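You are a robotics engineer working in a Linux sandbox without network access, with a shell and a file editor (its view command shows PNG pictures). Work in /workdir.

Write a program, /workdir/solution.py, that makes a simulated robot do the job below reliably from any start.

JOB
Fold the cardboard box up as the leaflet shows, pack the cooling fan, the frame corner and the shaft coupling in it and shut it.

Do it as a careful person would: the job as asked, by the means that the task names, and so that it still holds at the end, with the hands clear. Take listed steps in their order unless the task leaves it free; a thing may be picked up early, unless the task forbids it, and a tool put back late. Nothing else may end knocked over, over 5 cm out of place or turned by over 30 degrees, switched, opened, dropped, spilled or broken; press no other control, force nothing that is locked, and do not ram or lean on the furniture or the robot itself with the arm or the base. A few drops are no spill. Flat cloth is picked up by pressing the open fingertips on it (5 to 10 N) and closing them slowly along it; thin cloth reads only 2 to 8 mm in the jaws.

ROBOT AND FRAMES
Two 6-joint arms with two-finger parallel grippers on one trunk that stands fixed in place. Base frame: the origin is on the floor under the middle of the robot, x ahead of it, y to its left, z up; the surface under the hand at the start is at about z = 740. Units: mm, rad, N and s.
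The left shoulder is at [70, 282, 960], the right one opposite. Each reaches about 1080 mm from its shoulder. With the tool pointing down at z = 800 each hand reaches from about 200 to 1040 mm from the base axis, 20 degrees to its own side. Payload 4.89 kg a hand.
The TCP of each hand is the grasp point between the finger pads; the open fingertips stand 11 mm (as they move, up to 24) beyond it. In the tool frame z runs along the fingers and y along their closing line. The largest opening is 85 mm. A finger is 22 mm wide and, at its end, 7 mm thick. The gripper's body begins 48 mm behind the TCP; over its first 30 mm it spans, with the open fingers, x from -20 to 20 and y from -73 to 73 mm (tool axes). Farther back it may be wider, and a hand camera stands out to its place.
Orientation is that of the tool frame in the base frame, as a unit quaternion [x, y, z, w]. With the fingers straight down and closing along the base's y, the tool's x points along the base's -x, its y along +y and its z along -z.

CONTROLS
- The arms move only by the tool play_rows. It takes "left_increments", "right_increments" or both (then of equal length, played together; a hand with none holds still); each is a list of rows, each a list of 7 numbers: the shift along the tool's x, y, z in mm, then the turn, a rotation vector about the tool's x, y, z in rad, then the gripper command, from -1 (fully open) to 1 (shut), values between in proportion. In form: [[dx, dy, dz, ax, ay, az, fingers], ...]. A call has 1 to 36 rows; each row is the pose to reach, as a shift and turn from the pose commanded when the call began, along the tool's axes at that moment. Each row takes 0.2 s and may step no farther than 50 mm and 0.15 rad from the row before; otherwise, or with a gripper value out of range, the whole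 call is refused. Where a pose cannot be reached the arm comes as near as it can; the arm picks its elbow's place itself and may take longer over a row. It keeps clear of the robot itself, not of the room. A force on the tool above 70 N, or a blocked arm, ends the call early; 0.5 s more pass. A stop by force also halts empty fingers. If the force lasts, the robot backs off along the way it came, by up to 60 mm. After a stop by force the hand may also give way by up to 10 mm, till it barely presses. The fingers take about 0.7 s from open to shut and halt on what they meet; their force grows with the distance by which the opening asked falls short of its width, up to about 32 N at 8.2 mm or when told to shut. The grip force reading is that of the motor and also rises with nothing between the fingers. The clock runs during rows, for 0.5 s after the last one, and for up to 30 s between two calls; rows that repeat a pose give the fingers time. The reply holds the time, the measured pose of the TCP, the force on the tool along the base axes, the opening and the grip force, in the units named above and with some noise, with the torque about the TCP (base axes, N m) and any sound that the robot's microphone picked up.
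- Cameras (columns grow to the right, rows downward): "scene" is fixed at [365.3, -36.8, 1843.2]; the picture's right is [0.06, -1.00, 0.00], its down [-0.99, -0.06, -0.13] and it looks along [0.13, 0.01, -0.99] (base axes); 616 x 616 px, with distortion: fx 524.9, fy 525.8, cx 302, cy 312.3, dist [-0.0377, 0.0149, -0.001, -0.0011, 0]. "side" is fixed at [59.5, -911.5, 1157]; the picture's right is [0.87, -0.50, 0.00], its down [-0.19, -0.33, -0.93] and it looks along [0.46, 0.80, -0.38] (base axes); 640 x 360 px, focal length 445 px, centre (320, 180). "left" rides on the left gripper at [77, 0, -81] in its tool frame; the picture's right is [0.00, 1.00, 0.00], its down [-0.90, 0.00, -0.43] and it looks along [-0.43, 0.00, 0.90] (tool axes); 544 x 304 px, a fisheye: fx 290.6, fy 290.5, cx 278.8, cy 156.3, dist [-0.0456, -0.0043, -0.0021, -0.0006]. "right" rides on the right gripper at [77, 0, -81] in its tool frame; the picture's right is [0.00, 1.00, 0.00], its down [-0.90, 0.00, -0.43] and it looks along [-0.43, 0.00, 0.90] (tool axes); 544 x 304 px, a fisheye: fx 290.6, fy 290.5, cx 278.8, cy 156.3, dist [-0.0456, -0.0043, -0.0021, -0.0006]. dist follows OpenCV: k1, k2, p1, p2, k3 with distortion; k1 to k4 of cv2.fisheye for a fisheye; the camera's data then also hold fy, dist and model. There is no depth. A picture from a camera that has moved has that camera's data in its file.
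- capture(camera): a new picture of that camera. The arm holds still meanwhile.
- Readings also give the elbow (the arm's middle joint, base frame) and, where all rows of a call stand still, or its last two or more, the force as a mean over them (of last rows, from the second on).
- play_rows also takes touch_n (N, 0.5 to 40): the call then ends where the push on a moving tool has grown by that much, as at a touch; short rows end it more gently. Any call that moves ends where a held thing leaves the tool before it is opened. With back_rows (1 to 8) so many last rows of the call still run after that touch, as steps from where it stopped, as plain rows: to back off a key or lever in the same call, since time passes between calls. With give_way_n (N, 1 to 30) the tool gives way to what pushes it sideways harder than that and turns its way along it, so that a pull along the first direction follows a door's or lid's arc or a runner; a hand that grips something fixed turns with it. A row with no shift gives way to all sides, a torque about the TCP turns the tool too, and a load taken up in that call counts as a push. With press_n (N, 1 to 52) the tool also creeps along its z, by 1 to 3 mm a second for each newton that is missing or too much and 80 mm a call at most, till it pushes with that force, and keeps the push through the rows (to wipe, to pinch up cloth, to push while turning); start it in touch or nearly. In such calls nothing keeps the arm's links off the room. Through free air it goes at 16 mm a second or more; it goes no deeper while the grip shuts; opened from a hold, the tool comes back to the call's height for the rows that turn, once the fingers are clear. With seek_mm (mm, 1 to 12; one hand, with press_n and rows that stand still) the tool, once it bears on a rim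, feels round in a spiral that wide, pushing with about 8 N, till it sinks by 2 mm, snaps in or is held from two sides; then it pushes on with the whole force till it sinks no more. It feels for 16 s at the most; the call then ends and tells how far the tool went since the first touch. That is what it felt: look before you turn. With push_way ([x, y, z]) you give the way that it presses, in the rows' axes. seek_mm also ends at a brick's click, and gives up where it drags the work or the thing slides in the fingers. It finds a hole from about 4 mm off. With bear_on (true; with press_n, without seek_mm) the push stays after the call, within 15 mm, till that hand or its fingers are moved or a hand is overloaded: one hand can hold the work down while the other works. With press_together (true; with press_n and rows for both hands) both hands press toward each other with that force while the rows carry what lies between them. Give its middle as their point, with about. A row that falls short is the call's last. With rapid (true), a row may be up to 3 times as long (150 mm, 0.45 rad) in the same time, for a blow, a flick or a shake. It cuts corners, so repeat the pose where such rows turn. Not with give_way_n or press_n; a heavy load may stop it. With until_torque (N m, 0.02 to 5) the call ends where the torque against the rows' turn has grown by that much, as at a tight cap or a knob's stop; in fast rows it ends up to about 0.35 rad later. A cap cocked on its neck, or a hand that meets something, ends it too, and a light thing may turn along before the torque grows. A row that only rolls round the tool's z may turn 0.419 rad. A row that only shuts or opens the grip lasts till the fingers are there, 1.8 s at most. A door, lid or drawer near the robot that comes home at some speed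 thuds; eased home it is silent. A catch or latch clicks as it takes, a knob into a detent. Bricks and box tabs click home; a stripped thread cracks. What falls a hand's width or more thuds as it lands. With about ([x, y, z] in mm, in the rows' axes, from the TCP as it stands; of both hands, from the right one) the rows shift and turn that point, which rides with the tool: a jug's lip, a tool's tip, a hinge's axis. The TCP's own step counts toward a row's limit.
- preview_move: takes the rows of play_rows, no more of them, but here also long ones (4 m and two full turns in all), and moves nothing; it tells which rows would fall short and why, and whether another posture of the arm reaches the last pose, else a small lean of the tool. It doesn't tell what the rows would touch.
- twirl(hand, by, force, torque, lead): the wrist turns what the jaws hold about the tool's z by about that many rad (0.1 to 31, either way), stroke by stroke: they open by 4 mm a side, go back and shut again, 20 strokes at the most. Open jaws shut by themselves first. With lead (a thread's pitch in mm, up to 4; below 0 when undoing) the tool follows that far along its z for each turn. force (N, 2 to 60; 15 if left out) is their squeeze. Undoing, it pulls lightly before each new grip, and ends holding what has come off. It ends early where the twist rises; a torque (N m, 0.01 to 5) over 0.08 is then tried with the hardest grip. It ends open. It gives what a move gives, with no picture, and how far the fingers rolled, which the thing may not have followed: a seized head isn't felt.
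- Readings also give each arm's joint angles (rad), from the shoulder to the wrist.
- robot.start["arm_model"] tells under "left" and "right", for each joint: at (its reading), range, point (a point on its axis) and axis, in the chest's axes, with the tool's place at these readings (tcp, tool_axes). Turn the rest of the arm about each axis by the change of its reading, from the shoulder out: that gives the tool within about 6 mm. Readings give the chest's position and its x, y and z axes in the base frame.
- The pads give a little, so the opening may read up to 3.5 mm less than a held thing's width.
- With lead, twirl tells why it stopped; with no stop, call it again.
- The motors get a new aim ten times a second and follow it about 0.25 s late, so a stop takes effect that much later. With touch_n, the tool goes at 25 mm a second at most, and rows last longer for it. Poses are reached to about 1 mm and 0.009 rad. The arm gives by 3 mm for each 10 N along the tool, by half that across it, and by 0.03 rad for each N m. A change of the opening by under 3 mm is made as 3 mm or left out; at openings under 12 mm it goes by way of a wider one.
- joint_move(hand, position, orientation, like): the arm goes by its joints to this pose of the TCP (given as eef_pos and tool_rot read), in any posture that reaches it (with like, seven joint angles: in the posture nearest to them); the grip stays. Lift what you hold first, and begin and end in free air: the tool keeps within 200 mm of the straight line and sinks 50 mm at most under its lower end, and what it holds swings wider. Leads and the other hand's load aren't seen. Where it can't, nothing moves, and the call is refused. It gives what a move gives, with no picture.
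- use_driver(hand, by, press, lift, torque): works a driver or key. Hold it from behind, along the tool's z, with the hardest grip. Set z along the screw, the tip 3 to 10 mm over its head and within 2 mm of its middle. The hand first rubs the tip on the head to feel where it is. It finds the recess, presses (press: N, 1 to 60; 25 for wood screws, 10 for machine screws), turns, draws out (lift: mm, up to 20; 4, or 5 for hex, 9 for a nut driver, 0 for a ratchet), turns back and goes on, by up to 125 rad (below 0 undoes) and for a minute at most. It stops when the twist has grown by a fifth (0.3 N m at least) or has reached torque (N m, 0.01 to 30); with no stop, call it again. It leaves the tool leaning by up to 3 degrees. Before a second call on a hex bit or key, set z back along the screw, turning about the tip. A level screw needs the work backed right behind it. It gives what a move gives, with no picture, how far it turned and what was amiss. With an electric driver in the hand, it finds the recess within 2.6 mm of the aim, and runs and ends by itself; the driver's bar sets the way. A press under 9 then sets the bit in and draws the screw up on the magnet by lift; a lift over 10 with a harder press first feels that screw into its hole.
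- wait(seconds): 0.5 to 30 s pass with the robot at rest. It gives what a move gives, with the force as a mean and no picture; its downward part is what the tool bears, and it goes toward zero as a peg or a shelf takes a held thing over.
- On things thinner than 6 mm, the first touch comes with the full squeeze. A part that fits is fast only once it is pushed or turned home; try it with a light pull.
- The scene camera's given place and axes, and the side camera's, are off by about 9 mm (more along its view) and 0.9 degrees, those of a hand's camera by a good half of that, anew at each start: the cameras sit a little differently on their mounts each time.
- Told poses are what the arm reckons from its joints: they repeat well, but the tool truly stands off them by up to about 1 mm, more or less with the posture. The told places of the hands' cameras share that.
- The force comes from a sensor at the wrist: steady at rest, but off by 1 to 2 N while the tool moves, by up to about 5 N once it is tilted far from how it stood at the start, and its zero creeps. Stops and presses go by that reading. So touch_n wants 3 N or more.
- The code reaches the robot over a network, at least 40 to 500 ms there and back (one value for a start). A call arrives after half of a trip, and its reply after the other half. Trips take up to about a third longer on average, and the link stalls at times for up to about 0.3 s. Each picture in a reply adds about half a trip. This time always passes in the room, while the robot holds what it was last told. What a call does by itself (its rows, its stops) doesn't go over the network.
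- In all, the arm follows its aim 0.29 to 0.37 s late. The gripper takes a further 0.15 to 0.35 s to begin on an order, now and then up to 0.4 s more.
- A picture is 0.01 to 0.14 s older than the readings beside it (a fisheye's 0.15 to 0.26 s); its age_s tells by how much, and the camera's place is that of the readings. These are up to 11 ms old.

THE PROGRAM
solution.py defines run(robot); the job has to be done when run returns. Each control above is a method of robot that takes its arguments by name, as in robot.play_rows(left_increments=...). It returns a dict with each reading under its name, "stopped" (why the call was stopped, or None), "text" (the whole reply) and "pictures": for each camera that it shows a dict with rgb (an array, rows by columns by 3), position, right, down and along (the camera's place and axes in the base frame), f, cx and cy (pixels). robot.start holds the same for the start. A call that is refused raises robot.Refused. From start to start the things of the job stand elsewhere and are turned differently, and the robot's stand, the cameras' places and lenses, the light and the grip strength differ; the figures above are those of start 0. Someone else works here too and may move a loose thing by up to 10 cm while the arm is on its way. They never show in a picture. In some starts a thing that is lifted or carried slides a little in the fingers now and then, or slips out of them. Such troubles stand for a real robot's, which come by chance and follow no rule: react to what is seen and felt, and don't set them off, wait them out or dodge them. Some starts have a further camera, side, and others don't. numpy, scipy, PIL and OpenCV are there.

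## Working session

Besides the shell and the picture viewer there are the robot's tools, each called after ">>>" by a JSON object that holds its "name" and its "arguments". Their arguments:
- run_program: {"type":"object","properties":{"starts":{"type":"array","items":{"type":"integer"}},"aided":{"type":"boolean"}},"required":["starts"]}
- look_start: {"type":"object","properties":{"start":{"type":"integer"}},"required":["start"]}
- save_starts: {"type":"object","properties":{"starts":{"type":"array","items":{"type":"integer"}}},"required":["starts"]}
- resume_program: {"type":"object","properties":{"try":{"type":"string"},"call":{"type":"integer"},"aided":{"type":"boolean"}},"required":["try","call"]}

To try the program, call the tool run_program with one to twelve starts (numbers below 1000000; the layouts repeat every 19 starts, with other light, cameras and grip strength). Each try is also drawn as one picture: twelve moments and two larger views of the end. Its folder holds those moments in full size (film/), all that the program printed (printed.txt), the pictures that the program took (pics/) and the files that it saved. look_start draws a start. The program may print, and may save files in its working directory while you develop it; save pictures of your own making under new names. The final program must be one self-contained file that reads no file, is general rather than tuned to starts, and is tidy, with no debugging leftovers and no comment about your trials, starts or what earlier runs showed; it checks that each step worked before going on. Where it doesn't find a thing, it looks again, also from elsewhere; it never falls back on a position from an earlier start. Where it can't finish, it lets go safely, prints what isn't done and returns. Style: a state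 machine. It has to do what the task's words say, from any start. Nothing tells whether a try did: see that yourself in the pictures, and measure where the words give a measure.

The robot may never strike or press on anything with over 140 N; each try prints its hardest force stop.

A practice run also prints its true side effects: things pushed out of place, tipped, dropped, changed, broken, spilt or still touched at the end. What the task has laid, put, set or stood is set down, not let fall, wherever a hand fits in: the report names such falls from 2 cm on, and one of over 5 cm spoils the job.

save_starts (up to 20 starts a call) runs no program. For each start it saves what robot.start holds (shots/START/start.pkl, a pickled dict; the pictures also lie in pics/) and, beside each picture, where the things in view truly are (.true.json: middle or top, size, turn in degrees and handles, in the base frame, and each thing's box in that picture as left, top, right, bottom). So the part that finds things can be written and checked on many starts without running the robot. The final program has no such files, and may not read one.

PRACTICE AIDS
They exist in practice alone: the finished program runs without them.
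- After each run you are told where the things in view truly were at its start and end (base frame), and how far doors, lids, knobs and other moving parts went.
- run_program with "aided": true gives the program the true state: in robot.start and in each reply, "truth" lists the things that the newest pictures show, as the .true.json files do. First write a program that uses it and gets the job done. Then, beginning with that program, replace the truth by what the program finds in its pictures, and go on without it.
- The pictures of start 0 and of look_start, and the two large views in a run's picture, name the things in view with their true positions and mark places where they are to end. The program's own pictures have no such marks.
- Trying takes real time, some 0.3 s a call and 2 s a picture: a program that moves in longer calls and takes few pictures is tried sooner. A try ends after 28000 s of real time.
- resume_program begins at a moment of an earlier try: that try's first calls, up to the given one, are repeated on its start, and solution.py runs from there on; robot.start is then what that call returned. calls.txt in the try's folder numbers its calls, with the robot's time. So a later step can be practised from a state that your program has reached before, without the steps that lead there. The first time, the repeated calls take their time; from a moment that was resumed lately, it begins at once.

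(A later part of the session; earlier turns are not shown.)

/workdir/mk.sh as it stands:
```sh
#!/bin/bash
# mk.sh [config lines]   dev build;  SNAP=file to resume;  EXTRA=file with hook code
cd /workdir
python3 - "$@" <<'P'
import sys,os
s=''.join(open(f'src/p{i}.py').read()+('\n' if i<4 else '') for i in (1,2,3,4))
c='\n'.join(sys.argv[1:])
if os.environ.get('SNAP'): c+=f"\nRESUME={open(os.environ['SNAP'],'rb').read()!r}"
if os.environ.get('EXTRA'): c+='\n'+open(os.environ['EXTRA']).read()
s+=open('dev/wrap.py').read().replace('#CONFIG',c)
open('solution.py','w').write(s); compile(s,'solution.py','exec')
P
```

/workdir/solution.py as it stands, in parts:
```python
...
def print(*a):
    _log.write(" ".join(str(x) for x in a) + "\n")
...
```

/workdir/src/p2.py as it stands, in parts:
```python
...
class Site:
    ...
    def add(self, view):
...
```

```bash
cd /workdir; sed -n 1,360p src/p4.py
```

```text
# ---------------------------------------------------------------------------------------------
# Where to lay the box for a step

class Planner:
    """Finds places for the box that leave room for the fingers and keep the wrists in reach."""

    WANTED = 8

    def __init__(self, arms, site):
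        self.arms, self.site = arms, site

    def body_margin(self, shape, poses):
        outline = np.vstack(panel_outlines({**shape, "floor": 0, "back": 0}))[::2, :2]
        middle = np.array([(-60.0, 60), (-60, -60), (-50, -250)])
        return np.minimum(self.site.least(self.site.room, poses, outline) - 5,
                          self.site.least(self.site.footing, poses, middle))

    def work_margin(self, task, poses):
        site = self.site
        margins = [site.least(site.room, poses, outline_points(zone, 12)[0]) for zone in task.zones]
        margins += [site.least(site.footing, poses, probe[None]) - 12 for probe in task.probes]
        margins += [self.arms.slack(hand, to, poses) for hand, path in key_poses(task).items() for to in path]
        return np.min(margins, 0)

    def will_do(self, state, pose, margin):
        task = TASKS[state]
        return self.work_margin(task, [pose])[0] >= margin and self.arms.can_reach(pose, key_poses(task))

    def best_place(self, state, shape, pose, margin):
        """The place that suits this step and as many of the next ones as may be, or None."""
        turns = (-20, -10, 0, 10, 20) if shape else (pose[2],)
        grid = np.meshgrid(np.arange(320, 700, 10), pose[1] + np.arange(-200, 301, 10), turns)
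        poses = np.stack(grid, -1).reshape(-1, 3)
        score = -0.1 * np.linalg.norm(poses[:, :2] - pose[:2], axis=1) - 3 * abs(poses[:, 2]) * bool(shape)
        later, least = dict(shape), None
        for step, task in TASKS.items():
            if step.value < state.value:
                continue
            room = np.minimum(self.body_margin(later, poses), self.work_margin(task, poses))
            later.update(task.result)
            if least is None:
                least, suits = room, room >= self.WANTED
                score += 200 * np.minimum(room, self.WANTED + margin)
            elif shape:
                suits &= room >= self.WANTED
                least = np.where(suits, np.minimum(least, room), least)
                score += 100 * suits
        score += 2 * np.minimum(least, 25)
        lowest = min(0, self.body_margin(shape, [pose])[0] - 3)
        refused = []
        for k in np.argsort(-score)[:1500]:
            if any(np.abs(poses[k] - other).max() < 15 for other in refused):
                continue
            if self.body_margin(shape, np.linspace(pose, poses[k], 16)[1:]).min() < lowest:
                continue
            if self.arms.can_reach(poses[k], key_poses(TASKS[state])):
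                return poses[k]
            refused.append(poses[k])
            if len(refused) >= 12:
                break
        return None


# ---------------------------------------------------------------------------------------------
# The job

class Job:
    """The state machine.  Each state does one step, checks it and names the next state."""

    ATTEMPTS, VIEW_HEIGHT, CARRY_HEIGHT = 5, 235, 80

    def __init__(self, robot):
        self.robot, self.arms = robot, Arms(robot)
        self.cameras = {name: Camera(name) for name in ("scene", *HANDS)}
        self.site = Site()
        self.planner = Planner(self.arms, self.site)
        self.state, self.failures = State.SURVEY, Counter()
        self.pose, self.shape, self.left_limit = None, {}, np.inf
        self.held, self.carried = None, None
        self.board, self.contents = None, None
        self.places, self.dropped, self.packed = {}, set(), []
        self.steps = {
            State.SURVEY: self.survey,
            State.FAR_SIDE: lambda: self.fold_panel(FAR_SIDE),
            State.NEAR_SIDE: lambda: self.fold_panel(NEAR_SIDE),
            State.BACK_EARS: lambda: self.fold_ears("right", "back"),
            State.FRONT_EARS: lambda: self.fold_ears("left", "front"),
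            State.FRONT_WALL: self.raise_front_wall,
            State.INNER_WALL: self.lock_inner_wall,
            State.BACK_WALL: self.fold_back_wall,
            State.FAR_WING: lambda: self.fold_panel(FAR_WING),
            State.FLAP: lambda: self.fold_panel(FLAP),
            State.NEAR_WING: lambda: self.fold_panel(NEAR_WING),
            State.STAND: self.stand_box,
            State.PACK: self.pack_part,
            State.SHUT: self.shut_lid,
        }

    def run(self):
        while self.state is not State.DONE:
            try:
                self.state = self.steps[self.state]()
            except (Trouble, self.robot.Refused) as trouble:
                print(f"{self.state.name}: {trouble}")
                self.failures[self.state, len(self.packed)] += 1
                self.recover()
                if self.setbacks() >= self.ATTEMPTS:
                    left = [step.name for step in self.steps if step.value >= self.state.value]
                    print("Not done:", ", ".join(left))
                    return
        print("The box is folded, packed and shut.")

    def next_state(self):
        return State(self.state.value + 1)

    def setbacks(self):
        return self.failures[self.state, len(self.packed)]

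    def recover(self):
        """Lets go of everything, draws both hands back and finds the box again."""
        for action in (self.put_down, self.withdraw, self.release, self.look):
            try:
                if self.pose is not None:
                    action()
            except (Trouble, self.robot.Refused) as trouble:
                print(f"While letting go: {trouble}")

    def free_hands(self):
        busy = self.held.hand if self.held else "left" if self.carried else None
        return [hand for hand in HANDS if hand != busy]

    def withdraw(self):
        paths = {}
        for hand in self.free_hands():
            self.arms.sync(hand)
            tip, axes, width, _ = self.arms.now(hand)
            opening = min(85, self.arms.width(hand) + 16) if width == 0 and self.arms.width(hand) > 1.5 else width
            behind_lid = self.state is State.SHUT and hand == "right" and tip[2] < 150
            back = np.array([0, -330, 130]) if behind_lid else tip - axes[:, 2] * 20 + ZZ * 30
            paths[hand] = [To(width=opening), REST, To(back, rows=4), To((*back[:2], max(back[2], 130 + 110 * behind_lid)))]
        self.arms.play(paths, exact=False)

    # -- Looking ------------------------------------------------------------------------------

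    def capture(self, name):
        return View(self.cameras[name], self.robot.capture(camera=name)["pictures"][name])

    def set_pose(self, pose):
        self.pose = self.arms.frame = np.array(pose, float)

    def view_pose(self, hand, roll=0):
        """From where a hand's camera sees its half of the box."""
        on_lid_half = self.state.value >= State.BACK_WALL.value
        y = {"left": (120, 90), "right": (-190, -255)}[hand][on_lid_half]
        axes = turn(ZZ, roll) @ DOWN
        tip = np.array([0, y, self.VIEW_HEIGHT + 45 * (self.shape.get("lid", 0) > 15)]) + axes[:, 0] * 40
        tip += turn(ZZ, -self.pose[2]) @ XX * max(0, 375 - placed(self.pose, tip)[0])
        return To(tip, axes, 85)

    def headroom(self):
        return max(110, 25 + np.vstack(panel_outlines(self.shape))[:, 2].max())

    def rise(self, hand):
        """Straight up from where a hand is, to above the box."""
        tip = self.arms.now(hand).tip
        return To((*tip[:2], max(tip[2], self.headroom())))

    def go_to_views(self, hands):
        paths = {}
        for hand in hands:
            here, there = self.arms.now(hand), self.view_pose(hand)
            if np.linalg.norm(here.tip - there.tip) > 25 or np.trace(here.axes.T @ there.axes) < 2.9:
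                paths[hand] = [self.rise(hand), there]
        if paths:
            self.arms.travel(paths)

    def go_over_table(self, hand, spot, height, axes=DOWN):
        """Takes an empty hand to a spot of the base frame."""
        arms = self.arms
        arms.frame = np.zeros(3)
        try:
            arms.travel({hand: [self.rise(hand), To((spot[0], min(spot[1], self.left_limit), height), axes, 85)]})
        finally:
            arms.frame = self.pose

    def likely_shapes(self):
        """The shape the box is expected in, and those it may have taken by itself."""
        if self.state is State.SHUT and self.shape.get("lid"):
            return [self.shape, {**self.shape, **AJAR}, {**self.shape, **HALF_SHUT}]
        if State.BACK_WALL.value < self.state.value < State.PACK.value and not self.held:
            return [self.shape, rocked(self.shape)]
        return [self.shape]

    def look(self, **creases):
        """Finds the box with the free hands' cameras and gives its creases' angles.  The creases
        named are searched for, each within the angles given."""
        for attempt in range(4):
            hands = self.free_hands()
            self.go_to_views(hands)
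            views = [self.capture(hand) for hand in hands]
            shape, fit = self.shape, self.fit_box(views, self.shape, self.pose, creases)
            for other in self.likely_shapes():
                if fit.quality < 0.75:
                    rival = self.fit_box(views, other, search_box(views, other, self.pose, 140, 30), creases)
                    if rival.quality > fit.quality:
                        shape, fit = other, rival
            if fit.quality >= 0.5:
                far = np.linalg.norm(fit.pose[:2] - self.pose[:2]) > 45
                self.set_pose(fit.pose)
                self.shape = {**shape, **{name: fit.shape[name] for name in creases}}
                if not far:
                    return fit.shape
            elif self.held:
                self.release()
            elif attempt:
                self.set_pose(search_box([self.capture("scene")], self.shape, self.pose, 200, 30))
        raise Trouble("the box can't be made out")

    @staticmethod
    def fit_box(views, shape, pose, creases):
        shape = dict(shape)
        for name, (low, high) in creases.items():
            shape[name] = scan_crease(views, shape, pose, name, range(low, high + 1, 5))
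        return BoxFit(views, shape, pose)

    def survey(self):
        """Finds the flat blank, calibrates the hands' cameras on it and maps the table."""
        arms = self.arms
        self.pose, arms.frame = None, np.zeros(3)
        back = 90 * bool(self.setbacks())
        tips = {hand: arms.now(hand).tip for hand in HANDS}
        arms.travel({hand: [To((*tip[:2], max(tip[2], 300)), width=85), To((max(tip[0] - back, 380), tip[1], 310))]
                     for hand, tip in tips.items()})
        scene = self.capture("scene")
        self.set_pose(search_box([scene], {}, np.array([480, -100, 0.0]), 400, 180))
        if abs(self.pose[2]) > 70:
            self.pose = None
            raise Trouble("no blank is seen lying with its front to the left")
        views = []
        for roll in (55, -55, 0):
            poses = {hand: self.view_pose(hand, roll * SIDE[hand]) for hand in HANDS}
            arms.travel({hand: [to._replace(tip=to.tip + ZZ * 60 * (not views)), to] for hand, to in poses.items()})
            views += [self.capture(hand) for hand in HANDS]
        cameras = [self.cameras[hand] for hand in HANDS]
        for camera in cameras:
            camera.fix = np.zeros(6)
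        fit = BoxFit(views, {}, search_box(views[-2:], {}, self.pose, 140, 15), cameras, (14, 8, 4, 3))
        if min(fit.qualities) < 0.7:
            raise Trouble("the views of the blank disagree")
        self.set_pose(fit.pose)
        for view in views:
            view.camera.tint = view.white
            self.site.add(view)
        self.left_limit = self.pose[1] + 500
        self.site.add_blank(self.pose)
        self.site.update()
        self.board = find_board([scene, *views[::2]], {}, self.pose).at
        return self.next_state()

    # -- Holding and shifting the box -----------------------------------------------------------

    def release(self):
        if self.held:
            hold, self.held = self.held, None
            self.arms.sync(hold.hand)
            tip = self.arms.now(hold.hand).tip
            path = [To(tip + hold.at(tip[2] + rise).tip - hold.at(tip[2]).tip, rows=2) for rise in (12, 26, 40, 55, 70, 115)]
            self.arms.travel({hold.hand: path})

    def prepare(self):
        """Lays the box where the state's step can be done, pins it there and looks once more."""
        task, arms = TASKS[self.state], self.arms
        self.make_room()
        hold = task.hold
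        if hold is None:
            self.release()
            self.look()
        elif not self.held or self.held[:3] != hold[:3]:
            self.release()
            self.go_to_views([OTHER[hold.hand]])
            arms.travel({hold.hand: [self.rise(hold.hand), hold.at(self.headroom() + 10), hold.at(90), hold.at(72)]})
            self.held = hold
            if "back" in self.shape:
                self.shape = rocked(self.shape)
            arms.lower(hold.hand, hold.at(55), hold.at(35), hold.at(16))
            if not -1 < arms.feel(hold.hand, hold.at(-6)).tip[2] < 12:
                raise Trouble("the holding hand is not on the card")
            arms.press(hold.hand, hold.force, bear_on=True)
            self.look()
            if not self.held or np.linalg.norm(arms.now(hold.hand).tip[:2] - (0, hold.y)) > 14:
                raise Trouble("the box has been moved")
        elif self.held != hold:
            arms.press(hold.hand, hold.force, bear_on=True)
            self.held = hold
            self.look()
        return task

    def make_room(self):
        margin = 6 * self.setbacks()
        turned = self.shape and abs(self.pose[2]) > 22
        if not turned and self.planner.will_do(self.state, self.pose, margin):
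            return
        self.release()
        for _ in range(3):
            self.look()
            place = self.planner.best_place(self.state, self.shape, self.pose, margin)
            if place is None:
                raise Trouble("there is no room for this step")
            if np.abs(place - self.pose).max() < 4:
                return
            (self.carry_box if self.shape else self.drag_blank)(place)
            self.look()
            if np.abs(place - self.pose).max() < 4 or self.planner.will_do(self.state, self.pose, 0):
                return

    def slide_path(self, to, place):
        """The path of a hand that keeps a pose on the box while that slides to a place."""
        back = turn(ZZ, -self.pose[2])
        return [To(back @ (placed(pose, to.tip) - (*self.pose[:2], TABLE_Z)), turn(ZZ, pose[2] - self.pose[2]) @ to.axes)
                for pose in np.linspace(self.pose, place, 13)[1:]]

    def drag_blank(self, place):
        """Slides the flat blank under the open fingertips, which creep a little on the card."""
        arms = self.arms
        arms.travel({"right": [To((0, -45, 110), DOWN, 85), To((0, -45, 45))]})
        arms.lower("right", To((0, -45, 12)))
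        arms.feel("right", To((0, -45, -6)))
        arms.press("right", 15)
        arms.press("right", 15, self.slide_path(arms.now("right"), place + 0.15 * (place - self.pose)))
        self.set_pose(place)

    def grip_wall(self, hand, to, thickness):
        arms = self.arms
        above = to.tip + ZZ * (self.headroom() + 10 - to.tip[2])
        arms.travel({hand: [self.rise(hand), To(above, to.axes, 40), To(to.tip + ZZ * 33)]})
        arms.lower(hand, to)
        arms.grip(hand, thickness - 2.5, thickness + 4, "wall")

    def let_go_of_wall(self, hand):
        self.arms.move(hand, To(width=35), REST, To((*self.arms.now(hand).tip[:2], 110)))

    def carry_box(self, place):
        """Takes the box by a wall, lowers it on to its floor if need be and slides it to a place."""
        arms, tilt = self.arms, self.shape.get("floor", 0)
        locked = self.state.value > State.INNER_WALL.value

        def slack(choice):
            hand, grip, _ = choice
            return min(arms.slack(hand, tipped(grip, tilt), [self.pose])[0], *arms.slack(hand, grip, [self.pose, place]))

        choices = [("left", FRONT_GRIP, 10), ("right", TIPPING_GRIP, 4)] if locked else [("right", FAR_GRIP, 4)]
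        hand, grip, thickness = max(choices, key=slack)
        other = OTHER[hand]
        y = max(place[1] * SIDE[other], self.pose[1] * SIDE[other]) + (400 if locked else 300)
        self.go_over_table(other, (450, y * SIDE[other]), self.VIEW_HEIGHT)
        self.grip_wall(hand, tipped(grip, tilt), thickness)
        if tilt:
            arms.move(hand, *[tipped(grip, angle) for angle in np.linspace(tilt, 0, 9)[1:]], exact=False)
            self.shape = rocked(self.shape)
        arms.move(hand, *self.slide_path(grip, place), REST, exact=False)
```

```bash
cd /workdir; sed -n 360,710p src/p4.py
```

```text
        arms.move(hand, *self.slide_path(grip, place), REST, exact=False)
        self.set_pose(place)
        self.let_go_of_wall(hand)

    # -- Folding --------------------------------------------------------------------------------

    def get_under(self, fold, lifted, force=16, radius=None):
        """Brings the pad under a panel's edge.  A panel that lies flat is first lifted by the
        friction of the pad pressed against that edge, so that its crease keeps a gap open."""
        arms, hand, length = self.arms, fold.hand, fold.length
        arms.travel({hand: [fold.pad(length + 7, 110, 8), fold.pad(length + 7, 48, 8)]})
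        arms.lower(hand, fold.pad(length + 7, 8, 8))
        table = fold.pad_of(arms.feel(hand, fold.pad(length + 7, -7, 8)))[1]
        if not lifted:
            arms.press(hand, force, [fold.pad(length + 4, table, 8), REST], way=-fold.way)
            (out, up), push = fold.pad_of(arms.now(hand)), arms.force(hand) @ fold.way
            beyond = out + 0.17 * push - length
            if beyond > 6 or (beyond > -6 and push < 0.4 * force):
                raise Trouble(f"the edge of the {fold.name} panel is not felt")
            if beyond > -6:
                out, r = out - 0.17 * (force - push), (radius or length) - 0.33 * force
                arms.move(hand, *[fold.pad(out - r + r * cs(a)[0], up + r * cs(a)[1], 8)
                                  for a in np.linspace(0, fold.lift, 8)[1:]])
                out, up = fold.pad_of(arms.now(hand))
            arms.move(hand, fold.pad(out + 0.33 * force + 6, up + 1, 8), fold.pad(length + 8, 2 + 0.6 * up, 14))
        arms.move(hand, fold.pad(length + 8, table + 6, 20), fold.pad(length + 8, table + 2.5, 20), REST,
                  fold.pad(length - 3, table + 2, 20, rows=2))

    def fold_panel(self, fold):
        task = self.prepare()
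        self.get_under(fold, self.shape.get(fold.name, 0) > 12)
        up = [fold.pushing(a) for a in (15, 22, 30, 40, 50, 60, 70, 80, 90)]
        over = [fold.pushing(a) for a in np.linspace(90, fold.bend, 7)[1:]]
        back = [fold.pushing(a) for a in np.linspace(fold.bend, 90, 5)[1:]]
        again = [*back[:2], *over[3:], To(rows=fold.dwell)] * (fold.strokes - 1)
        self.arms.move(fold.hand, *up, REST, *over, To(rows=fold.dwell), *again, *back,
                       fold.pad(15, fold.radius + 2), fold.pad(15, 90))
        before, self.shape = self.shape, {**self.shape, **task.result}
        try:
            self.look(**{fold.name: (0, 120)})
        except Trouble:
            self.shape = before
            raise
        angle = self.shape[fold.name]
        if not fold.rest[0] <= angle <= fold.rest[1]:
            self.shape = before if angle < 12 else {**(self.shape if angle > 60 else before), fold.name: angle}
            raise Trouble(f"the {fold.name} panel stands at {angle:.0f} degrees")
        return self.next_state()

    def fold_ears(self, hand, end):
        """Takes each ear by its faces and bends it well past square, as it springs back."""
        arms, sy = self.arms, SIDE[hand]
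        self.prepare()
        for side, sx in (("far", 1), ("near", -1)):
            name = f"{side} {end} ear"
            if self.shape[name] > 75:
                continue
            start = max(self.shape[name], -30)
            arms.travel({hand: [ear_pose(sx, sy, start, 45, 100), ear_pose(sx, sy, start, 45, 68)]})
            arms.lower(hand, ear_pose(sx, sy, start, 45))
            arms.grip(hand, 1.2, 7, name)
            arms.move(hand, *[ear_pose(sx, sy, a) for a in np.linspace(start, 158, 26)[1:]], To(rows=5))
            arms.check_grip(hand, 1.2, 7, name)
            self.shape[name] = TASKS[self.state].result[name]
            arms.move(hand, *[ear_pose(sx, sy, a) for a in np.linspace(158, 90, 11)[1:]],
                      To(width=25), REST, ear_pose(sx, sy, 90, 25, 95)._replace(rows=2))
        self.look()
        return self.next_state()

    def raise_front_wall(self):
        """Lifts the front wall by the inner wall that hangs on it, and leads that over the ears."""
        task = self.prepare()
        self.get_under(INNER_WALL, False, force=13, radius=64)

        def at(y, z, tilt=0):
            return INNER_WALL.pad(y - INNER_WALL.crease, z, tilt)

        self.arms.move("left", at(194, 11, 20), at(191, 22, 20), at(184, 35, 20), REST, at(170, 50, 20),
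                       at(151, 69, 14), at(130, 85, 7), at(107, 95), at(82, 98), REST,
                       at(62, 94), at(48, 82), at(42, 68), To(rows=5),
                       at(48, 82), at(62, 94), at(82, 102), at(105, 108), at(120, 125), To((0, 110, 170)))
        self.shape.update(task.result)
        self.look(front=(0, 90))
        if self.shape["front"] < 25:
            self.shape.update(front=0, rim=0, inner=0)
            raise Trouble("the front wall has not come up")
        return self.next_state()

    def roll_inner_wall(self):
        """The inner finger rolls the inner wall over the ears and down to the floor, while the outer
        one backs the front wall.  The tip follows the arc of the wall's edge: sliding would curl it."""
        arms, hand = self.arms, "left"
        if self.shape["inner"] < 30:
            over = [peg_pose(150, 140, 20, 60), peg_pose(148, 82, 20, 60, 3), peg_pose(120, 85, 20, 60),
                    peg_pose(92, 85, 20, 60), peg_pose(68, 78, 20, 60), REST, peg_pose(52, 78, 22, 62),
                    peg_pose(37, 74, 24, 62), REST]
        else:
            over = [peg_pose(100, 150, 35, 70), peg_pose(90, 78, 35, 70, 3), peg_pose(29, 84, 35, 70, 6), REST]
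        arms.travel({hand: over[:1]})
        self.shape.update(SPRUNG)
        arc = ((33, 60, 22, 58), (35, 46, 18, 54), (40, 33, 13, 47), (46, 23, 8, 40), (52, 15, 3, 34))
        arms.move(hand, *over[1:], *[peg_pose(*place, 4) for place in arc], REST)
        sweep = ((57, 29), (62, 24), (67, 19), (71, 13), (74, 13))
        arms.move(hand, *[peg_pose(y, 12, 0, width, 3) for y, width in sweep], peg_pose(74, 12, 0, 24, 2), REST)

    def lock_inner_wall(self):
        """Sweeps the inner wall's tabs along the floor to their slots and drags them down into
        these, where they are heard to click.  Then presses the rim square."""
        arms, hand = self.arms, "left"
        task = self.prepare()
        if arms.clicks < TABS:
            self.roll_inner_wall()
            for force in (17, 20, 23):
                for push, height, rows in ((force, 14, 8), (14, 2, 10)):
                    arms.press(hand, push, [To((*arms.now(hand).tip[:2], height), rows=rows), REST], way=YY)
                if arms.clicks >= TABS:
                    break
            arms.move(hand, peg_pose(68, 6, 0, 24, 3), REST, To((0, EAR_Y, 100)))
        if arms.clicks < TABS:
            self.check_front_wall()
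        for x, force in ((0, 26), (53, 33), (-53, 33)):
            arms.travel({hand: [To((x, 77, 95), DOWN, 0), To((x, 77, 72))]})
            arms.feel(hand, To((x, 77, 50)))
            arms.press(hand, force, [To(rows=10)])
            arms.move(hand, To((x, 77, 90), rows=3))
            if arms.clicks >= TABS:
                self.check_front_wall()
                return self.next_state()
        raise Trouble("the tabs have not gone home")

    def check_front_wall(self):
        self.shape.update(TASKS[State.INNER_WALL].result)
        self.look(front=(35, 90))
        if self.shape["front"] < 78:
            self.arms.clicks = 0
            self.shape.update(SPRUNG)
            raise Trouble("the inner wall has sprung out again")

    def fold_back_wall(self):
        """Tips the box on to its back wall, which the table folds square, and stands it up again."""
        arms, hand = self.arms, "right"
        task = self.prepare()
        self.go_over_table("left", (450, self.pose[1] + 380), self.VIEW_HEIGHT)
        self.grip_wall(hand, TIPPING_GRIP, 4)
        arc = [tipped(TIPPING_GRIP, angle) for angle in np.linspace(0, 90, 21)]
        arms.move(hand, *arc[1:], To(rows=15), *arc[-2::-1], REST)
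        self.shape.update(task.result)
        self.let_go_of_wall(hand)
        arms.travel({hand: [To((60, -20, self.VIEW_HEIGHT), DOWN), self.view_pose(hand)]})
        self.look(back=(0, 90))
        if self.shape["back"] < 20:
            raise Trouble("the back wall has not come up")
        return self.next_state()

    def stand_box(self):
        """Puts the box, which has been lying on its lid, back on its floor."""
        self.release()
        self.look()
        if "floor" in self.shape:
            self.carry_box(self.pose)
            self.look()
        if "floor" in self.shape:
            raise Trouble("the box does not stand on its floor")
        self.contents = self.look_inside()
        return self.next_state()

    # -- Packing --------------------------------------------------------------------------------

    def next_part(self):
        return PARTS[len(self.packed)]

    def later_places(self):
        return [self.places[part] for part in PARTS[len(self.packed) + 1:] if part in self.places]

    def may_have_fallen_at(self, at):
        was_bare = self.site.least(self.site.room, [(*at, 0)], np.zeros((1, 2)))[0] > -5
        return ((was_bare or np.linalg.norm(at - self.board) < 150)
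                and all(np.linalg.norm(at - other) > 28 for other in self.later_places()))

    def sight(self, view, part, centre, reach):
        finder = PartFinder(view, view.shown(self.shape, self.pose), centre, reach)
        return finder.stray(part, self.may_have_fallen_at) if part in self.dropped else finder.find(part)

    def view_table(self, at, height):
        """A slanting view of a spot of the table (base frame) by the left hand's camera."""
        x = max(at[0] - 0.3 * height, 340)
        aside = np.sqrt(max((0.3 * height + 77) ** 2 - (at[0] - x + 77) ** 2, 0))
        self.go_over_table("left", (x, at[1] - 0.8 * aside), height)
        return self.capture("left")

    def sight_closely(self, part, at):
        """A fallen part is looked at from straight above, as its height is not known."""
        if part not in self.dropped:
            return self.sight(self.view_table(at, 155), part, at, 60)
        self.go_over_table("left", (at[0] + 30, at[1]), 125, lean(XX, 25) @ DOWN)
        return self.sight(self.capture("left"), part, at, 60)

    def find_part(self, part):
        """Looks over the board, or the spot where the part was lost, and then from round about it."""
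        for k, offset in enumerate(((0, 0), (-90, 0), (130, 0), (0, 150), (0, -150), (0, 0))):
            if k == 5:
                views = [self.view_table(placed(self.pose, (0, y)), 290) for y in (220, 420)]
                self.board = find_board([*views, self.capture("scene")], self.shape, self.pose).at
            home = self.places[part] if part in self.dropped else self.board
            view = self.view_table(home + offset, 230)
            for other in PARTS[len(self.packed) + 1:]:
                seen = self.sight(view, other, self.board, 230)
                if seen.score > 0.3:
                    self.places[other] = seen.at
            seen = self.sight(view, part, home, 230 + 60 * self.setbacks())
            for _ in range(2):
                if seen.score > 0.28:
                    hint, seen = seen, self.sight_closely(part, seen.at)
                    if seen.score > part.sure and np.linalg.norm(seen.at - hint.at) < 25:
                        self.places[part] = seen.at
                        return seen
        raise Trouble(f"the {part.name} is not found")

    def grip_turn(self, part, seen):
        """The roll at which the open fingers stand farthest from the other things."""
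        others = np.vstack([placed(self.pose, outline_points(rect(-85, 85, -70, 70), 15)[0]), *self.later_places()])
        rolls = np.arange(-60, 61, 15) if part.name == COUPLING.name else wrap(seen.turn + np.array([0, 90]), 180)

        def worth(roll):
            fingers = placed((*seen.at, roll), [(0, 45), (0, -45)])
            return min(70, np.linalg.norm(fingers[:, None] - others, axis=2).min()) - 0.15 * abs(roll)

        return max(rolls, key=worth)

    def pick(self, part):
        arms, hand = self.arms, "left"
        seen = self.find_part(part)
        part = part._replace(**FALLEN) if part in self.dropped else part
        arms.frame = np.r_[seen.at, self.grip_turn(part, seen)]
        try:
            arms.travel({hand: [To((0, 0, 125), DOWN, part.size + 26), To((0, 0, 90))]})
            arms.lower(hand, To((0, 0, 16)))
            level = arms.feel(hand, To((0, 0, -7))).tip[2] + part.level
            arms.move(hand, To((0, 0, level + 2.5)), To((0, 0, level + 1), width=part.size + 8), REST)
            arms.move(hand, To((0, 0, level), width=0), REST, REST)
            arms.check_grip(hand, *part.held, part.name)
            self.carried = part
            arms.move(hand, To((0, 0, 30), rows=3), To((0, 0, self.CARRY_HEIGHT + part.level)), carrying=True)
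            arms.check_grip(hand, *part.held, part.name)
        finally:
            arms.frame = self.pose

    def set_down(self, at):
        """Lowers the carried part at a spot till it stands, and lets go."""
        arms, hand, part = self.arms, "left", self.carried
        if not arms.move(hand, To((*at, 15 + part.level)), touch_n=5, carrying=True):
            arms.feel(hand, To((*at, -12)), carrying=True)
        arms.check_grip(hand, *part.held, part.name)
        tip = arms.now(hand).tip
        if tip[2] > 19 + part.level:
            raise Trouble(f"something is in the way of the {part.name}")
        opening = arms.width(hand) + 14
        rise = finger_length(0) - finger_length(opening)
        arms.move(hand, To(tip + ZZ * (0.5 + rise), width=opening), REST, REST)
        self.carried = None
        arms.move(hand, To((*at, 50), rows=3), To((*at, 110)))

    def put_down(self):
        """Sets a part that is still in the hand back where it was taken from, or notes where it fell."""
        if self.carried:
            arms, part, height = self.arms, self.next_part(), self.CARRY_HEIGHT + self.carried.level
            arms.frame = np.r_[self.places[part], 0]
            try:
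                arms.sync("left")
                arms.move("left", REST)
                if arms.width("left") > 2:
                    arms.move("left", To((*arms.now("left").tip[:2], height)), To((0, 0, height)), carrying=True)
                    self.set_down((0, 0))
            finally:
                if self.carried:
                    self.dropped.add(part)
                    self.places[part] = arms.measured("left")[0][:2]
                arms.frame, self.carried = self.pose, None

    def look_inside(self):
        return Contents(self.view_table(self.pose, 170), self.pose)

    def box_has_gained(self):
        contents = self.look_inside()
        gained = contents.gained(self.contents)
        self.contents = contents if gained else self.contents
        return gained

    def pack_part(self):
        arms, hand, part = self.arms, "left", self.next_part()
        if not (self.setbacks() and self.box_has_gained()):
            slot = self.contents.free_slot(part)
            self.pick(part)
            for _ in range(3):
                arms.move(hand, To((*slot, self.CARRY_HEIGHT + self.carried.level), DOWN), REST, carrying=True, step=25)
                self.look()
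                if np.linalg.norm(arms.now(hand).tip[:2] - slot) < 4:
                    break
            arms.check_grip(hand, *self.carried.held, part.name)
            self.set_down(slot)
            if not self.box_has_gained():
                raise Trouble(f"the {part.name} is not seen in the box")
        self.packed.append(part)
        return self.state if len(self.packed) < len(PARTS) else self.next_state()

    # -- Shutting -------------------------------------------------------------------------------

    def shut_lid(self):
        """The right hand brings the lid over while the left one first backs the box and then
        steers the flap in behind the front wall."""
        arms = self.arms
        task = self.prepare()
        back, lid, flap = self.shape["back"] - 3, self.shape.get("lid", 0), self.shape["flap"]
        arms.travel({"left": [front_pose(110, 110), front_pose(95, 70)],
                     "right": [To((0, -335, 240), lean(-YY, 30) @ DOWN, 0), To((0, -345, 160), lean(-YY, 60) @ DOWN),
                               To((0, -310, 70), lean(-YY, 75) @ DOWN)]})
        arms.play({"left": [front_pose(90, 48, 2), front_pose(83.5, 48, 2)],
                   "right": [push_pose(back, lid, 22), push_pose(back, lid, 10), REST]})
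        arms.move("right", *[push_pose(back + k * (90 - back), max(lid, 15 * k)) for k in (0.1, 0.25, 0.4, 0.55, 0.75, 1)],
                  push_pose(90, max(lid, 28)), push_pose(90, max(lid, 40)), REST,
                  cup_pose(42, rows=4), REST, cup_pose(50), cup_pose(58), REST)
        self.shape.update(AJAR)
        arms.move("left", front_pose(115, 55), front_pose(125, 185), flap_pose(44, flap),
                  *[flap_pose(a, flap, 2) for a in (49, 54, 58)], REST)
        for stretch in ([(59, 65), (60, 78), (61, 90)], [(62, 100), (63, 110), (65, 118)],
                        [(69, 123), (73, 124), (77, 122)]):
            arms.play({"left": [flap_pose(a, f, 2) for a, f in stretch] + [REST],
                       "right": [cup_pose(a, rows=2) for a, _ in stretch] + [REST]})
        arms.play({"left": [To(rows=2), front_pose(78, 72, 6), front_pose(95, 80), REST],
                   "right": [cup_pose(83, rows=3), cup_pose(86, rows=5), REST]})
        arms.move("right", cup_pose(91, rows=2), REST)
        if arms.force("right")[2] > 12:
            raise Trouble("the lid is jammed")
        arms.move("right", cup_pose(91, 15, 3), REST)
        self.shape.update(task.result)
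        seen = self.look()
        if seen["lid"] + seen["back"] < 172:
            raise Trouble("the lid is not shut")
        return self.next_state()


def run(robot):
    Job(robot).run()
```

```bash
cd /workdir; cp -r src bak/src_055; cat src/p1.py src/p2.py src/p3.py src/p4.py > tmp/final.py; python3 -m pyflakes tmp/final.py 2>&1 | head; awk 'length>120' tmp/final.py | wc -l; python3 - <<'P'
import re,ast
s=open('/workdir/tmp/final.py').read()
t=ast.parse(s)
names=set()
for n in ast.walk(t):
    if isinstance(n,(ast.FunctionDef,ast.ClassDef)): names.add(n.name)
    if isinstance(n,ast.Name) and isinstance(n.ctx,ast.Store): names.add(n.id)
    if isinstance(n,ast.Attribute) and isinstance(n.ctx,ast.Store): names.add(n.attr)
    if isinstance(n,ast.arg): names.add(n.arg)
for n in sorted(names):
    if len(re.findall(r'\b'+n+r'\b',s))<2: print(n)
P
./mk.sh; tail -5 solution.py; grep -n "DROPS" solution.py | head
```

```text
python3.13: No module named pyflakes
6
    try: job.run()
    except Stop:
        if HOOK: HOOK(job, None)
    except Exception: print(traceback.format_exc())
    print(f"== end #{PX.n} {PX.t:.0f}s pics {PX.pics}", dict((k[0].name + str(k[1]), v) for k, v in job.failures.items() if v))
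```

>>> {"name": "run_program", "arguments": {"starts": [100,101,102,103,104,105,106,107,108,109]}}

```text
start 100: the program ran to its end; ended at 754 s after 319 calls; force stops 0; side effects: none; picture: runs/056_start100/film.png
truly, at the start (base frame, mm): cardboard box middle [473.0, -186.0, 741.0], turned 174.0 degrees; cooling fan middle [668.0, 101.0, 758.0], turned -134.0 degrees; cardboard box inside top [472.0, -187.0, 743.0], turned 174.0 degrees; frame corner middle [613.0, 166.0, 762.0], turned -148.0 degrees; shaft coupling middle [558.0, 231.0, 763.0], turned -140.0 degrees; cardboard box leaflet middle [812.0, -260.0, 873.0], turned -103.0 degrees; cardboard box left back ear middle [584.0, -306.0, 741.0], turned to 0.0 degrees (shut 90.0, open 0.0); cardboard box left lid wing middle [561.0, -414.0, 741.0], turned to 0.0 degrees (shut 90.0, open 0.0); spares board middle [613.0, 166.0, 744.0], turned -140.0 degrees; cardboard box left side middle [596.0, -199.0, 741.0], turned to 0.0 degrees (shut 90.0, open 0.0); cardboard box back wall middle [460.0, -294.0, 741.0], turned to -0.0 degrees (shut 90.0, open 0.0); cardboard box lid middle [449.0, -398.0, 741.0], turned to 0.0 degrees (shut 90.0, open 0.0); cardboard box lid flap middle [438.0, -496.0, 741.0], turned to 0.0 degrees (shut 90.0, open 0.0); cardboard box left front ear middle [608.0, -93.0, 741.0], turned to -0.0 degrees (shut 90.0, open 0.0); cardboard box right lid wing middle [336.0, -388.0, 741.0], turned to 0.0 degrees (shut 90.0, open 0.0); cardboard box inner wall middle [492.0, -16.0, 741.0], turned to 0.0 degrees (shut 90.0, open 0.0)
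truly, at the end (base frame, mm): cardboard box middle [532.0, -36.0, 741.0], turned -180.0 degrees; cooling fan middle [584.0, -40.0, 753.0], turned -91.0 degrees; cardboard box inside top [532.0, -37.0, 743.0], turned -180.0 degrees; frame corner middle [530.0, -60.0, 757.0], turned -90.0 degrees; shaft coupling middle [480.0, -40.0, 758.0], turned -139.0 degrees; cardboard box wall top middle [532.0, 43.0, 796.0], turned to 91.1 degrees (shut 90.0, open 0.0); cardboard box lid middle [532.0, -43.0, 798.0], turned to 91.5 degrees (shut 90.0, open 0.0); cardboard box lid flap middle [532.0, 35.0, 776.0], turned to 88.1 degrees (shut 90.0, open 0.0); cardboard box right front ear middle [465.0, 43.0, 769.0], turned to 89.6 degrees (shut 90.0, open 0.0); cardboard box front wall middle [532.0, 46.0, 769.0], turned to 89.5 degrees (shut 90.0, open 0.0); cardboard box inner wall middle [532.0, 39.0, 769.0], turned to 88.1 degrees (shut 90.0, open 0.0); cardboard box right lid wing middle [441.0, -39.0, 776.0], turned to 92.2 degrees (shut 90.0, open 0.0); cardboard box right side middle [435.0, -36.0, 769.0], turned to 89.6 degrees (shut 90.0, open 0.0); cardboard box left front ear middle [599.0, 43.0, 769.0], turned to 89.6 degrees (shut 90.0, open 0.0); cardboard box left lid wing middle [623.0, -39.0, 776.0], turned to 92.9 degrees (shut 90.0, open 0.0); cardboard box left side middle [629.0, -36.0, 769.0], turned to 90.0 degrees (shut 90.0, open 0.0)
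truly, parts that move: cardboard box left back ear turns from 90 (shut) to 0 (open) degrees: 0 at the start, -57.5 to 157.7 on the way, 89.5 at the end; cardboard box left lid wing turns from 90 (shut) to 0 (open) degrees: 0 at the start, 0 to 93.9 on the way, 92.9 at the end; cardboard box left side turns from 90 (shut) to 0 (open) degrees: 0 at the start, 0 to 152.7 on the way, 90 at the end; cardboard box back wall turns from 90 (shut) to 0 (open) degrees: -0 at the start, -0.1 to 90.5 on the way, 87.6 at the end; cardboard box lid turns from 90 (shut) to 0 (open) degrees: 0 at the start, -1.1 to 91.5 on the way, 91.5 at the end; cardboard box lid flap turns from 90 (shut) to 0 (open) degrees: 0 at the start, 0 to 105.2 on the way, 88.1 at the end; cardboard box left front ear turns from 90 (shut) to 0 (open) degrees: -0 at the start, -57.6 to 157 on the way, 89.6 at the end; cardboard box right lid wing turns from 90 (shut) to 0 (open) degrees: 0 at the start, 0 to 93.3 on the way, 92.2 at the end

start 101: the program ran to its end; ended at 841 s after 296 calls; force stops 0; side effects: none; picture: runs/056_start101/film.png
truly, at the start (base frame, mm): cardboard box middle [456.0, -87.0, 741.0], turned 150.0 degrees; cooling fan middle [491.0, 194.0, 758.0], turned -150.0 degrees; cardboard box inside top [456.0, -88.0, 743.0], turned 150.0 degrees; frame corner middle [455.0, 271.0, 762.0], turned -164.0 degrees; shaft coupling middle [420.0, 348.0, 763.0], turned -156.0 degrees; cardboard box left side middle [564.0, -149.0, 741.0], turned to -0.0 degrees (shut 90.0, open 0.0); cardboard box left front ear middle [618.0, -56.0, 741.0], turned to -0.0 degrees (shut 90.0, open 0.0); cardboard box front wall middle [511.0, 8.0, 741.0], turned to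 -0.0 degrees (shut 90.0, open 0.0); cardboard box left back ear middle [510.0, -242.0, 741.0], turned to 0.0 degrees (shut 90.0, open 0.0); cardboard box wall top middle [526.0, 34.0, 741.0], turned to -0.0 degrees (shut 90.0, open 0.0); cardboard box back wall middle [402.0, -182.0, 741.0], turned to -0.0 degrees (shut 90.0, open 0.0); cardboard box leaflet middle [809.0, -44.0, 873.0], turned -96.0 degrees; cardboard box inner wall middle [542.0, 61.0, 741.0], turned to 0.0 degrees (shut 90.0, open 0.0); cardboard box right side middle [349.0, -25.0, 741.0], turned to 0.0 degrees (shut 90.0, open 0.0); spares board middle [455.0, 271.0, 744.0], turned -156.0 degrees; cardboard box right front ear middle [403.0, 68.0, 741.0], turned to -0.0 degrees (shut 90.0, open 0.0)
truly, at the end (base frame, mm): cardboard box middle [530.0, -19.0, 741.0], turned 180.0 degrees; cooling fan middle [581.0, -24.0, 753.0], turned -91.0 degrees; cardboard box inside top [530.0, -21.0, 743.0], turned 180.0 degrees; frame corner middle [524.0, -42.0, 757.0], turned -92.0 degrees; shaft coupling middle [474.0, -23.0, 758.0], turned -157.0 degrees; cardboard box wall top middle [530.0, 60.0, 797.0], turned to 87.4 degrees (shut 90.0, open 0.0); cardboard box lid middle [530.0, -26.0, 798.0], turned to 91.5 degrees (shut 90.0, open 0.0); cardboard box lid flap middle [530.0, 51.0, 776.0], turned to 88.2 degrees (shut 90.0, open 0.0); cardboard box right front ear middle [463.0, 60.0, 769.0], turned to 89.6 degrees (shut 90.0, open 0.0); cardboard box inner wall middle [530.0, 56.0, 770.0], turned to 91.9 degrees (shut 90.0, open 0.0); cardboard box front wall middle [530.0, 63.0, 769.0], turned to 89.5 degrees (shut 90.0, open 0.0); cardboard box right lid wing middle [438.0, -22.0, 776.0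], turned to 91.9 degrees (shut 90.0, open 0.0); cardboard box right side middle [433.0, -18.0, 769.0], turned to 89.6 degrees (shut 90.0, open 0.0); cardboard box left front ear middle [597.0, 59.0, 769.0], turned to 89.6 degrees (shut 90.0, open 0.0); cardboard box left lid wing middle [621.0, -23.0, 776.0], turned to 92.7 degrees (shut 90.0, open 0.0); cardboard box left side middle [626.0, -20.0, 769.0], turned to 89.9 degrees (shut 90.0, open 0.0)
truly, parts that move: cardboard box left side turns from 90 (shut) to 0 (open) degrees: -0 at the start, -0 to 153 on the way, 89.9 at the end; cardboard box left front ear turns from 90 (shut) to 0 (open) degrees: -0 at the start, -58.2 to 156.8 on the way, 89.6 at the end; cardboard box front wall turns from 90 (shut) to 0 (open) degrees: -0 at the start, -0 to 90.4 on the way, 89.5 at the end; cardboard box left back ear turns from 90 (shut) to 0 (open) degrees: 0 at the start, -58.2 to 157.2 on the way, 89.5 at the end; cardboard box wall top turns from 90 (shut) to 0 (open) degrees: -0 at the start, -0 to 98.1 on the way, 87.4 at the end; cardboard box back wall turns from 90 (shut) to 0 (open) degrees: -0 at the start, -0.1 to 90.5 on the way, 87.6 at the end; cardboard box inner wall turns from 90 (shut) to 0 (open) degrees: 0 at the start, 0 to 109.4 on the way, 91.9 at the end; cardboard box right side turns from 90 (shut) to 0 (open) degrees: 0 at the start, 0 to 148.9 on the way, 89.6 at the end

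start 102: the program ran to its end; ended at 420 s after 174 calls; force stops 0; side effects: none; picture: runs/056_start102/film.png
truly, at the start (base frame, mm): cardboard box middle [423.0, -250.0, 741.0], turned 155.0 degrees; cooling fan middle [356.0, 69.0, 758.0], turned 140.0 degrees; cardboard box inside top [423.0, -251.0, 743.0], turned 155.0 degrees; frame corner middle [417.0, 128.0, 762.0], turned 126.0 degrees; shaft coupling middle [478.0, 187.0, 763.0], turned 134.0 degrees; cardboard box leaflet middle [743.0, -226.0, 873.0], turned -88.0 degrees; cardboard box left front ear middle [581.0, -205.0, 741.0], turned to -0.0 degrees (shut 90.0, open 0.0); cardboard box left side middle [536.0, -302.0, 741.0], turned to 0.0 degrees (shut 90.0, open 0.0); spares board middle [417.0, 128.0, 744.0], turned 134.0 degrees; cardboard box left back ear middle [490.0, -400.0, 741.0], turned to 0.0 degrees (shut 90.0, open 0.0); cardboard box front wall middle [470.0, -151.0, 741.0], turned to -0.0 degrees (shut 90.0, open 0.0); cardboard box wall top middle [483.0, -123.0, 741.0], turned to -0.0 degrees (shut 90.0, open 0.0); cardboard box inner wall middle [496.0, -95.0, 741.0], turned to -0.0 degrees (shut 90.0, open 0.0); trial print middle [930.0, 250.0, 785.0], turned -76.0 degrees; printed cone middle [910.0, 330.0, 775.0], turned -90.0 degrees; cardboard box back wall middle [377.0, -349.0, 741.0], turned to -0.0 degrees (shut 90.0, open 0.0)
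truly, at the end (base frame, mm): cardboard box middle [465.0, -202.0, 741.0], turned 170.0 degrees; cooling fan middle [356.0, 69.0, 758.0], turned 140.0 degrees; cardboard box inside top [464.0, -204.0, 743.0], turned 170.0 degrees; frame corner middle [417.0, 128.0, 762.0], turned 126.0 degrees; shaft coupling middle [478.0, 187.0, 763.0], turned 134.0 degrees; cardboard box right front ear middle [412.0, -111.0, 770.0], turned to 84.8 degrees (shut 90.0, open 0.0); cardboard box right back ear middle [383.0, -270.0, 770.0], turned to 84.8 degrees (shut 90.0, open 0.0); cardboard box left front ear middle [546.0, -134.0, 770.0], turned to 84.8 degrees (shut 90.0, open 0.0); cardboard box front wall middle [484.0, -94.0, 742.0], turned to 0.4 degrees (shut 90.0, open 0.0); cardboard box wall top middle [489.0, -64.0, 742.0], turned to -0.0 degrees (shut 90.0, open 0.0); cardboard box lid middle [428.0, -412.0, 742.0], turned to -0.2 degrees (shut 90.0, open 0.0); cardboard box inner wall middle [495.0, -34.0, 742.0], turned to -0.0 degrees (shut 90.0, open 0.0); cardboard box right side middle [369.0, -185.0, 769.0], turned to 87.9 degrees (shut 90.0, open 0.0); cardboard box right lid wing middle [315.0, -396.0, 742.0], turned to 0.0 degrees (shut 90.0, open 0.0); cardboard box back wall middle [446.0, -310.0, 742.0], turned to 0.1 degrees (shut 90.0, open 0.0); cardboard box left back ear middle [517.0, -294.0, 770.0], turned to 84.8 degrees (shut 90.0, open 0.0)
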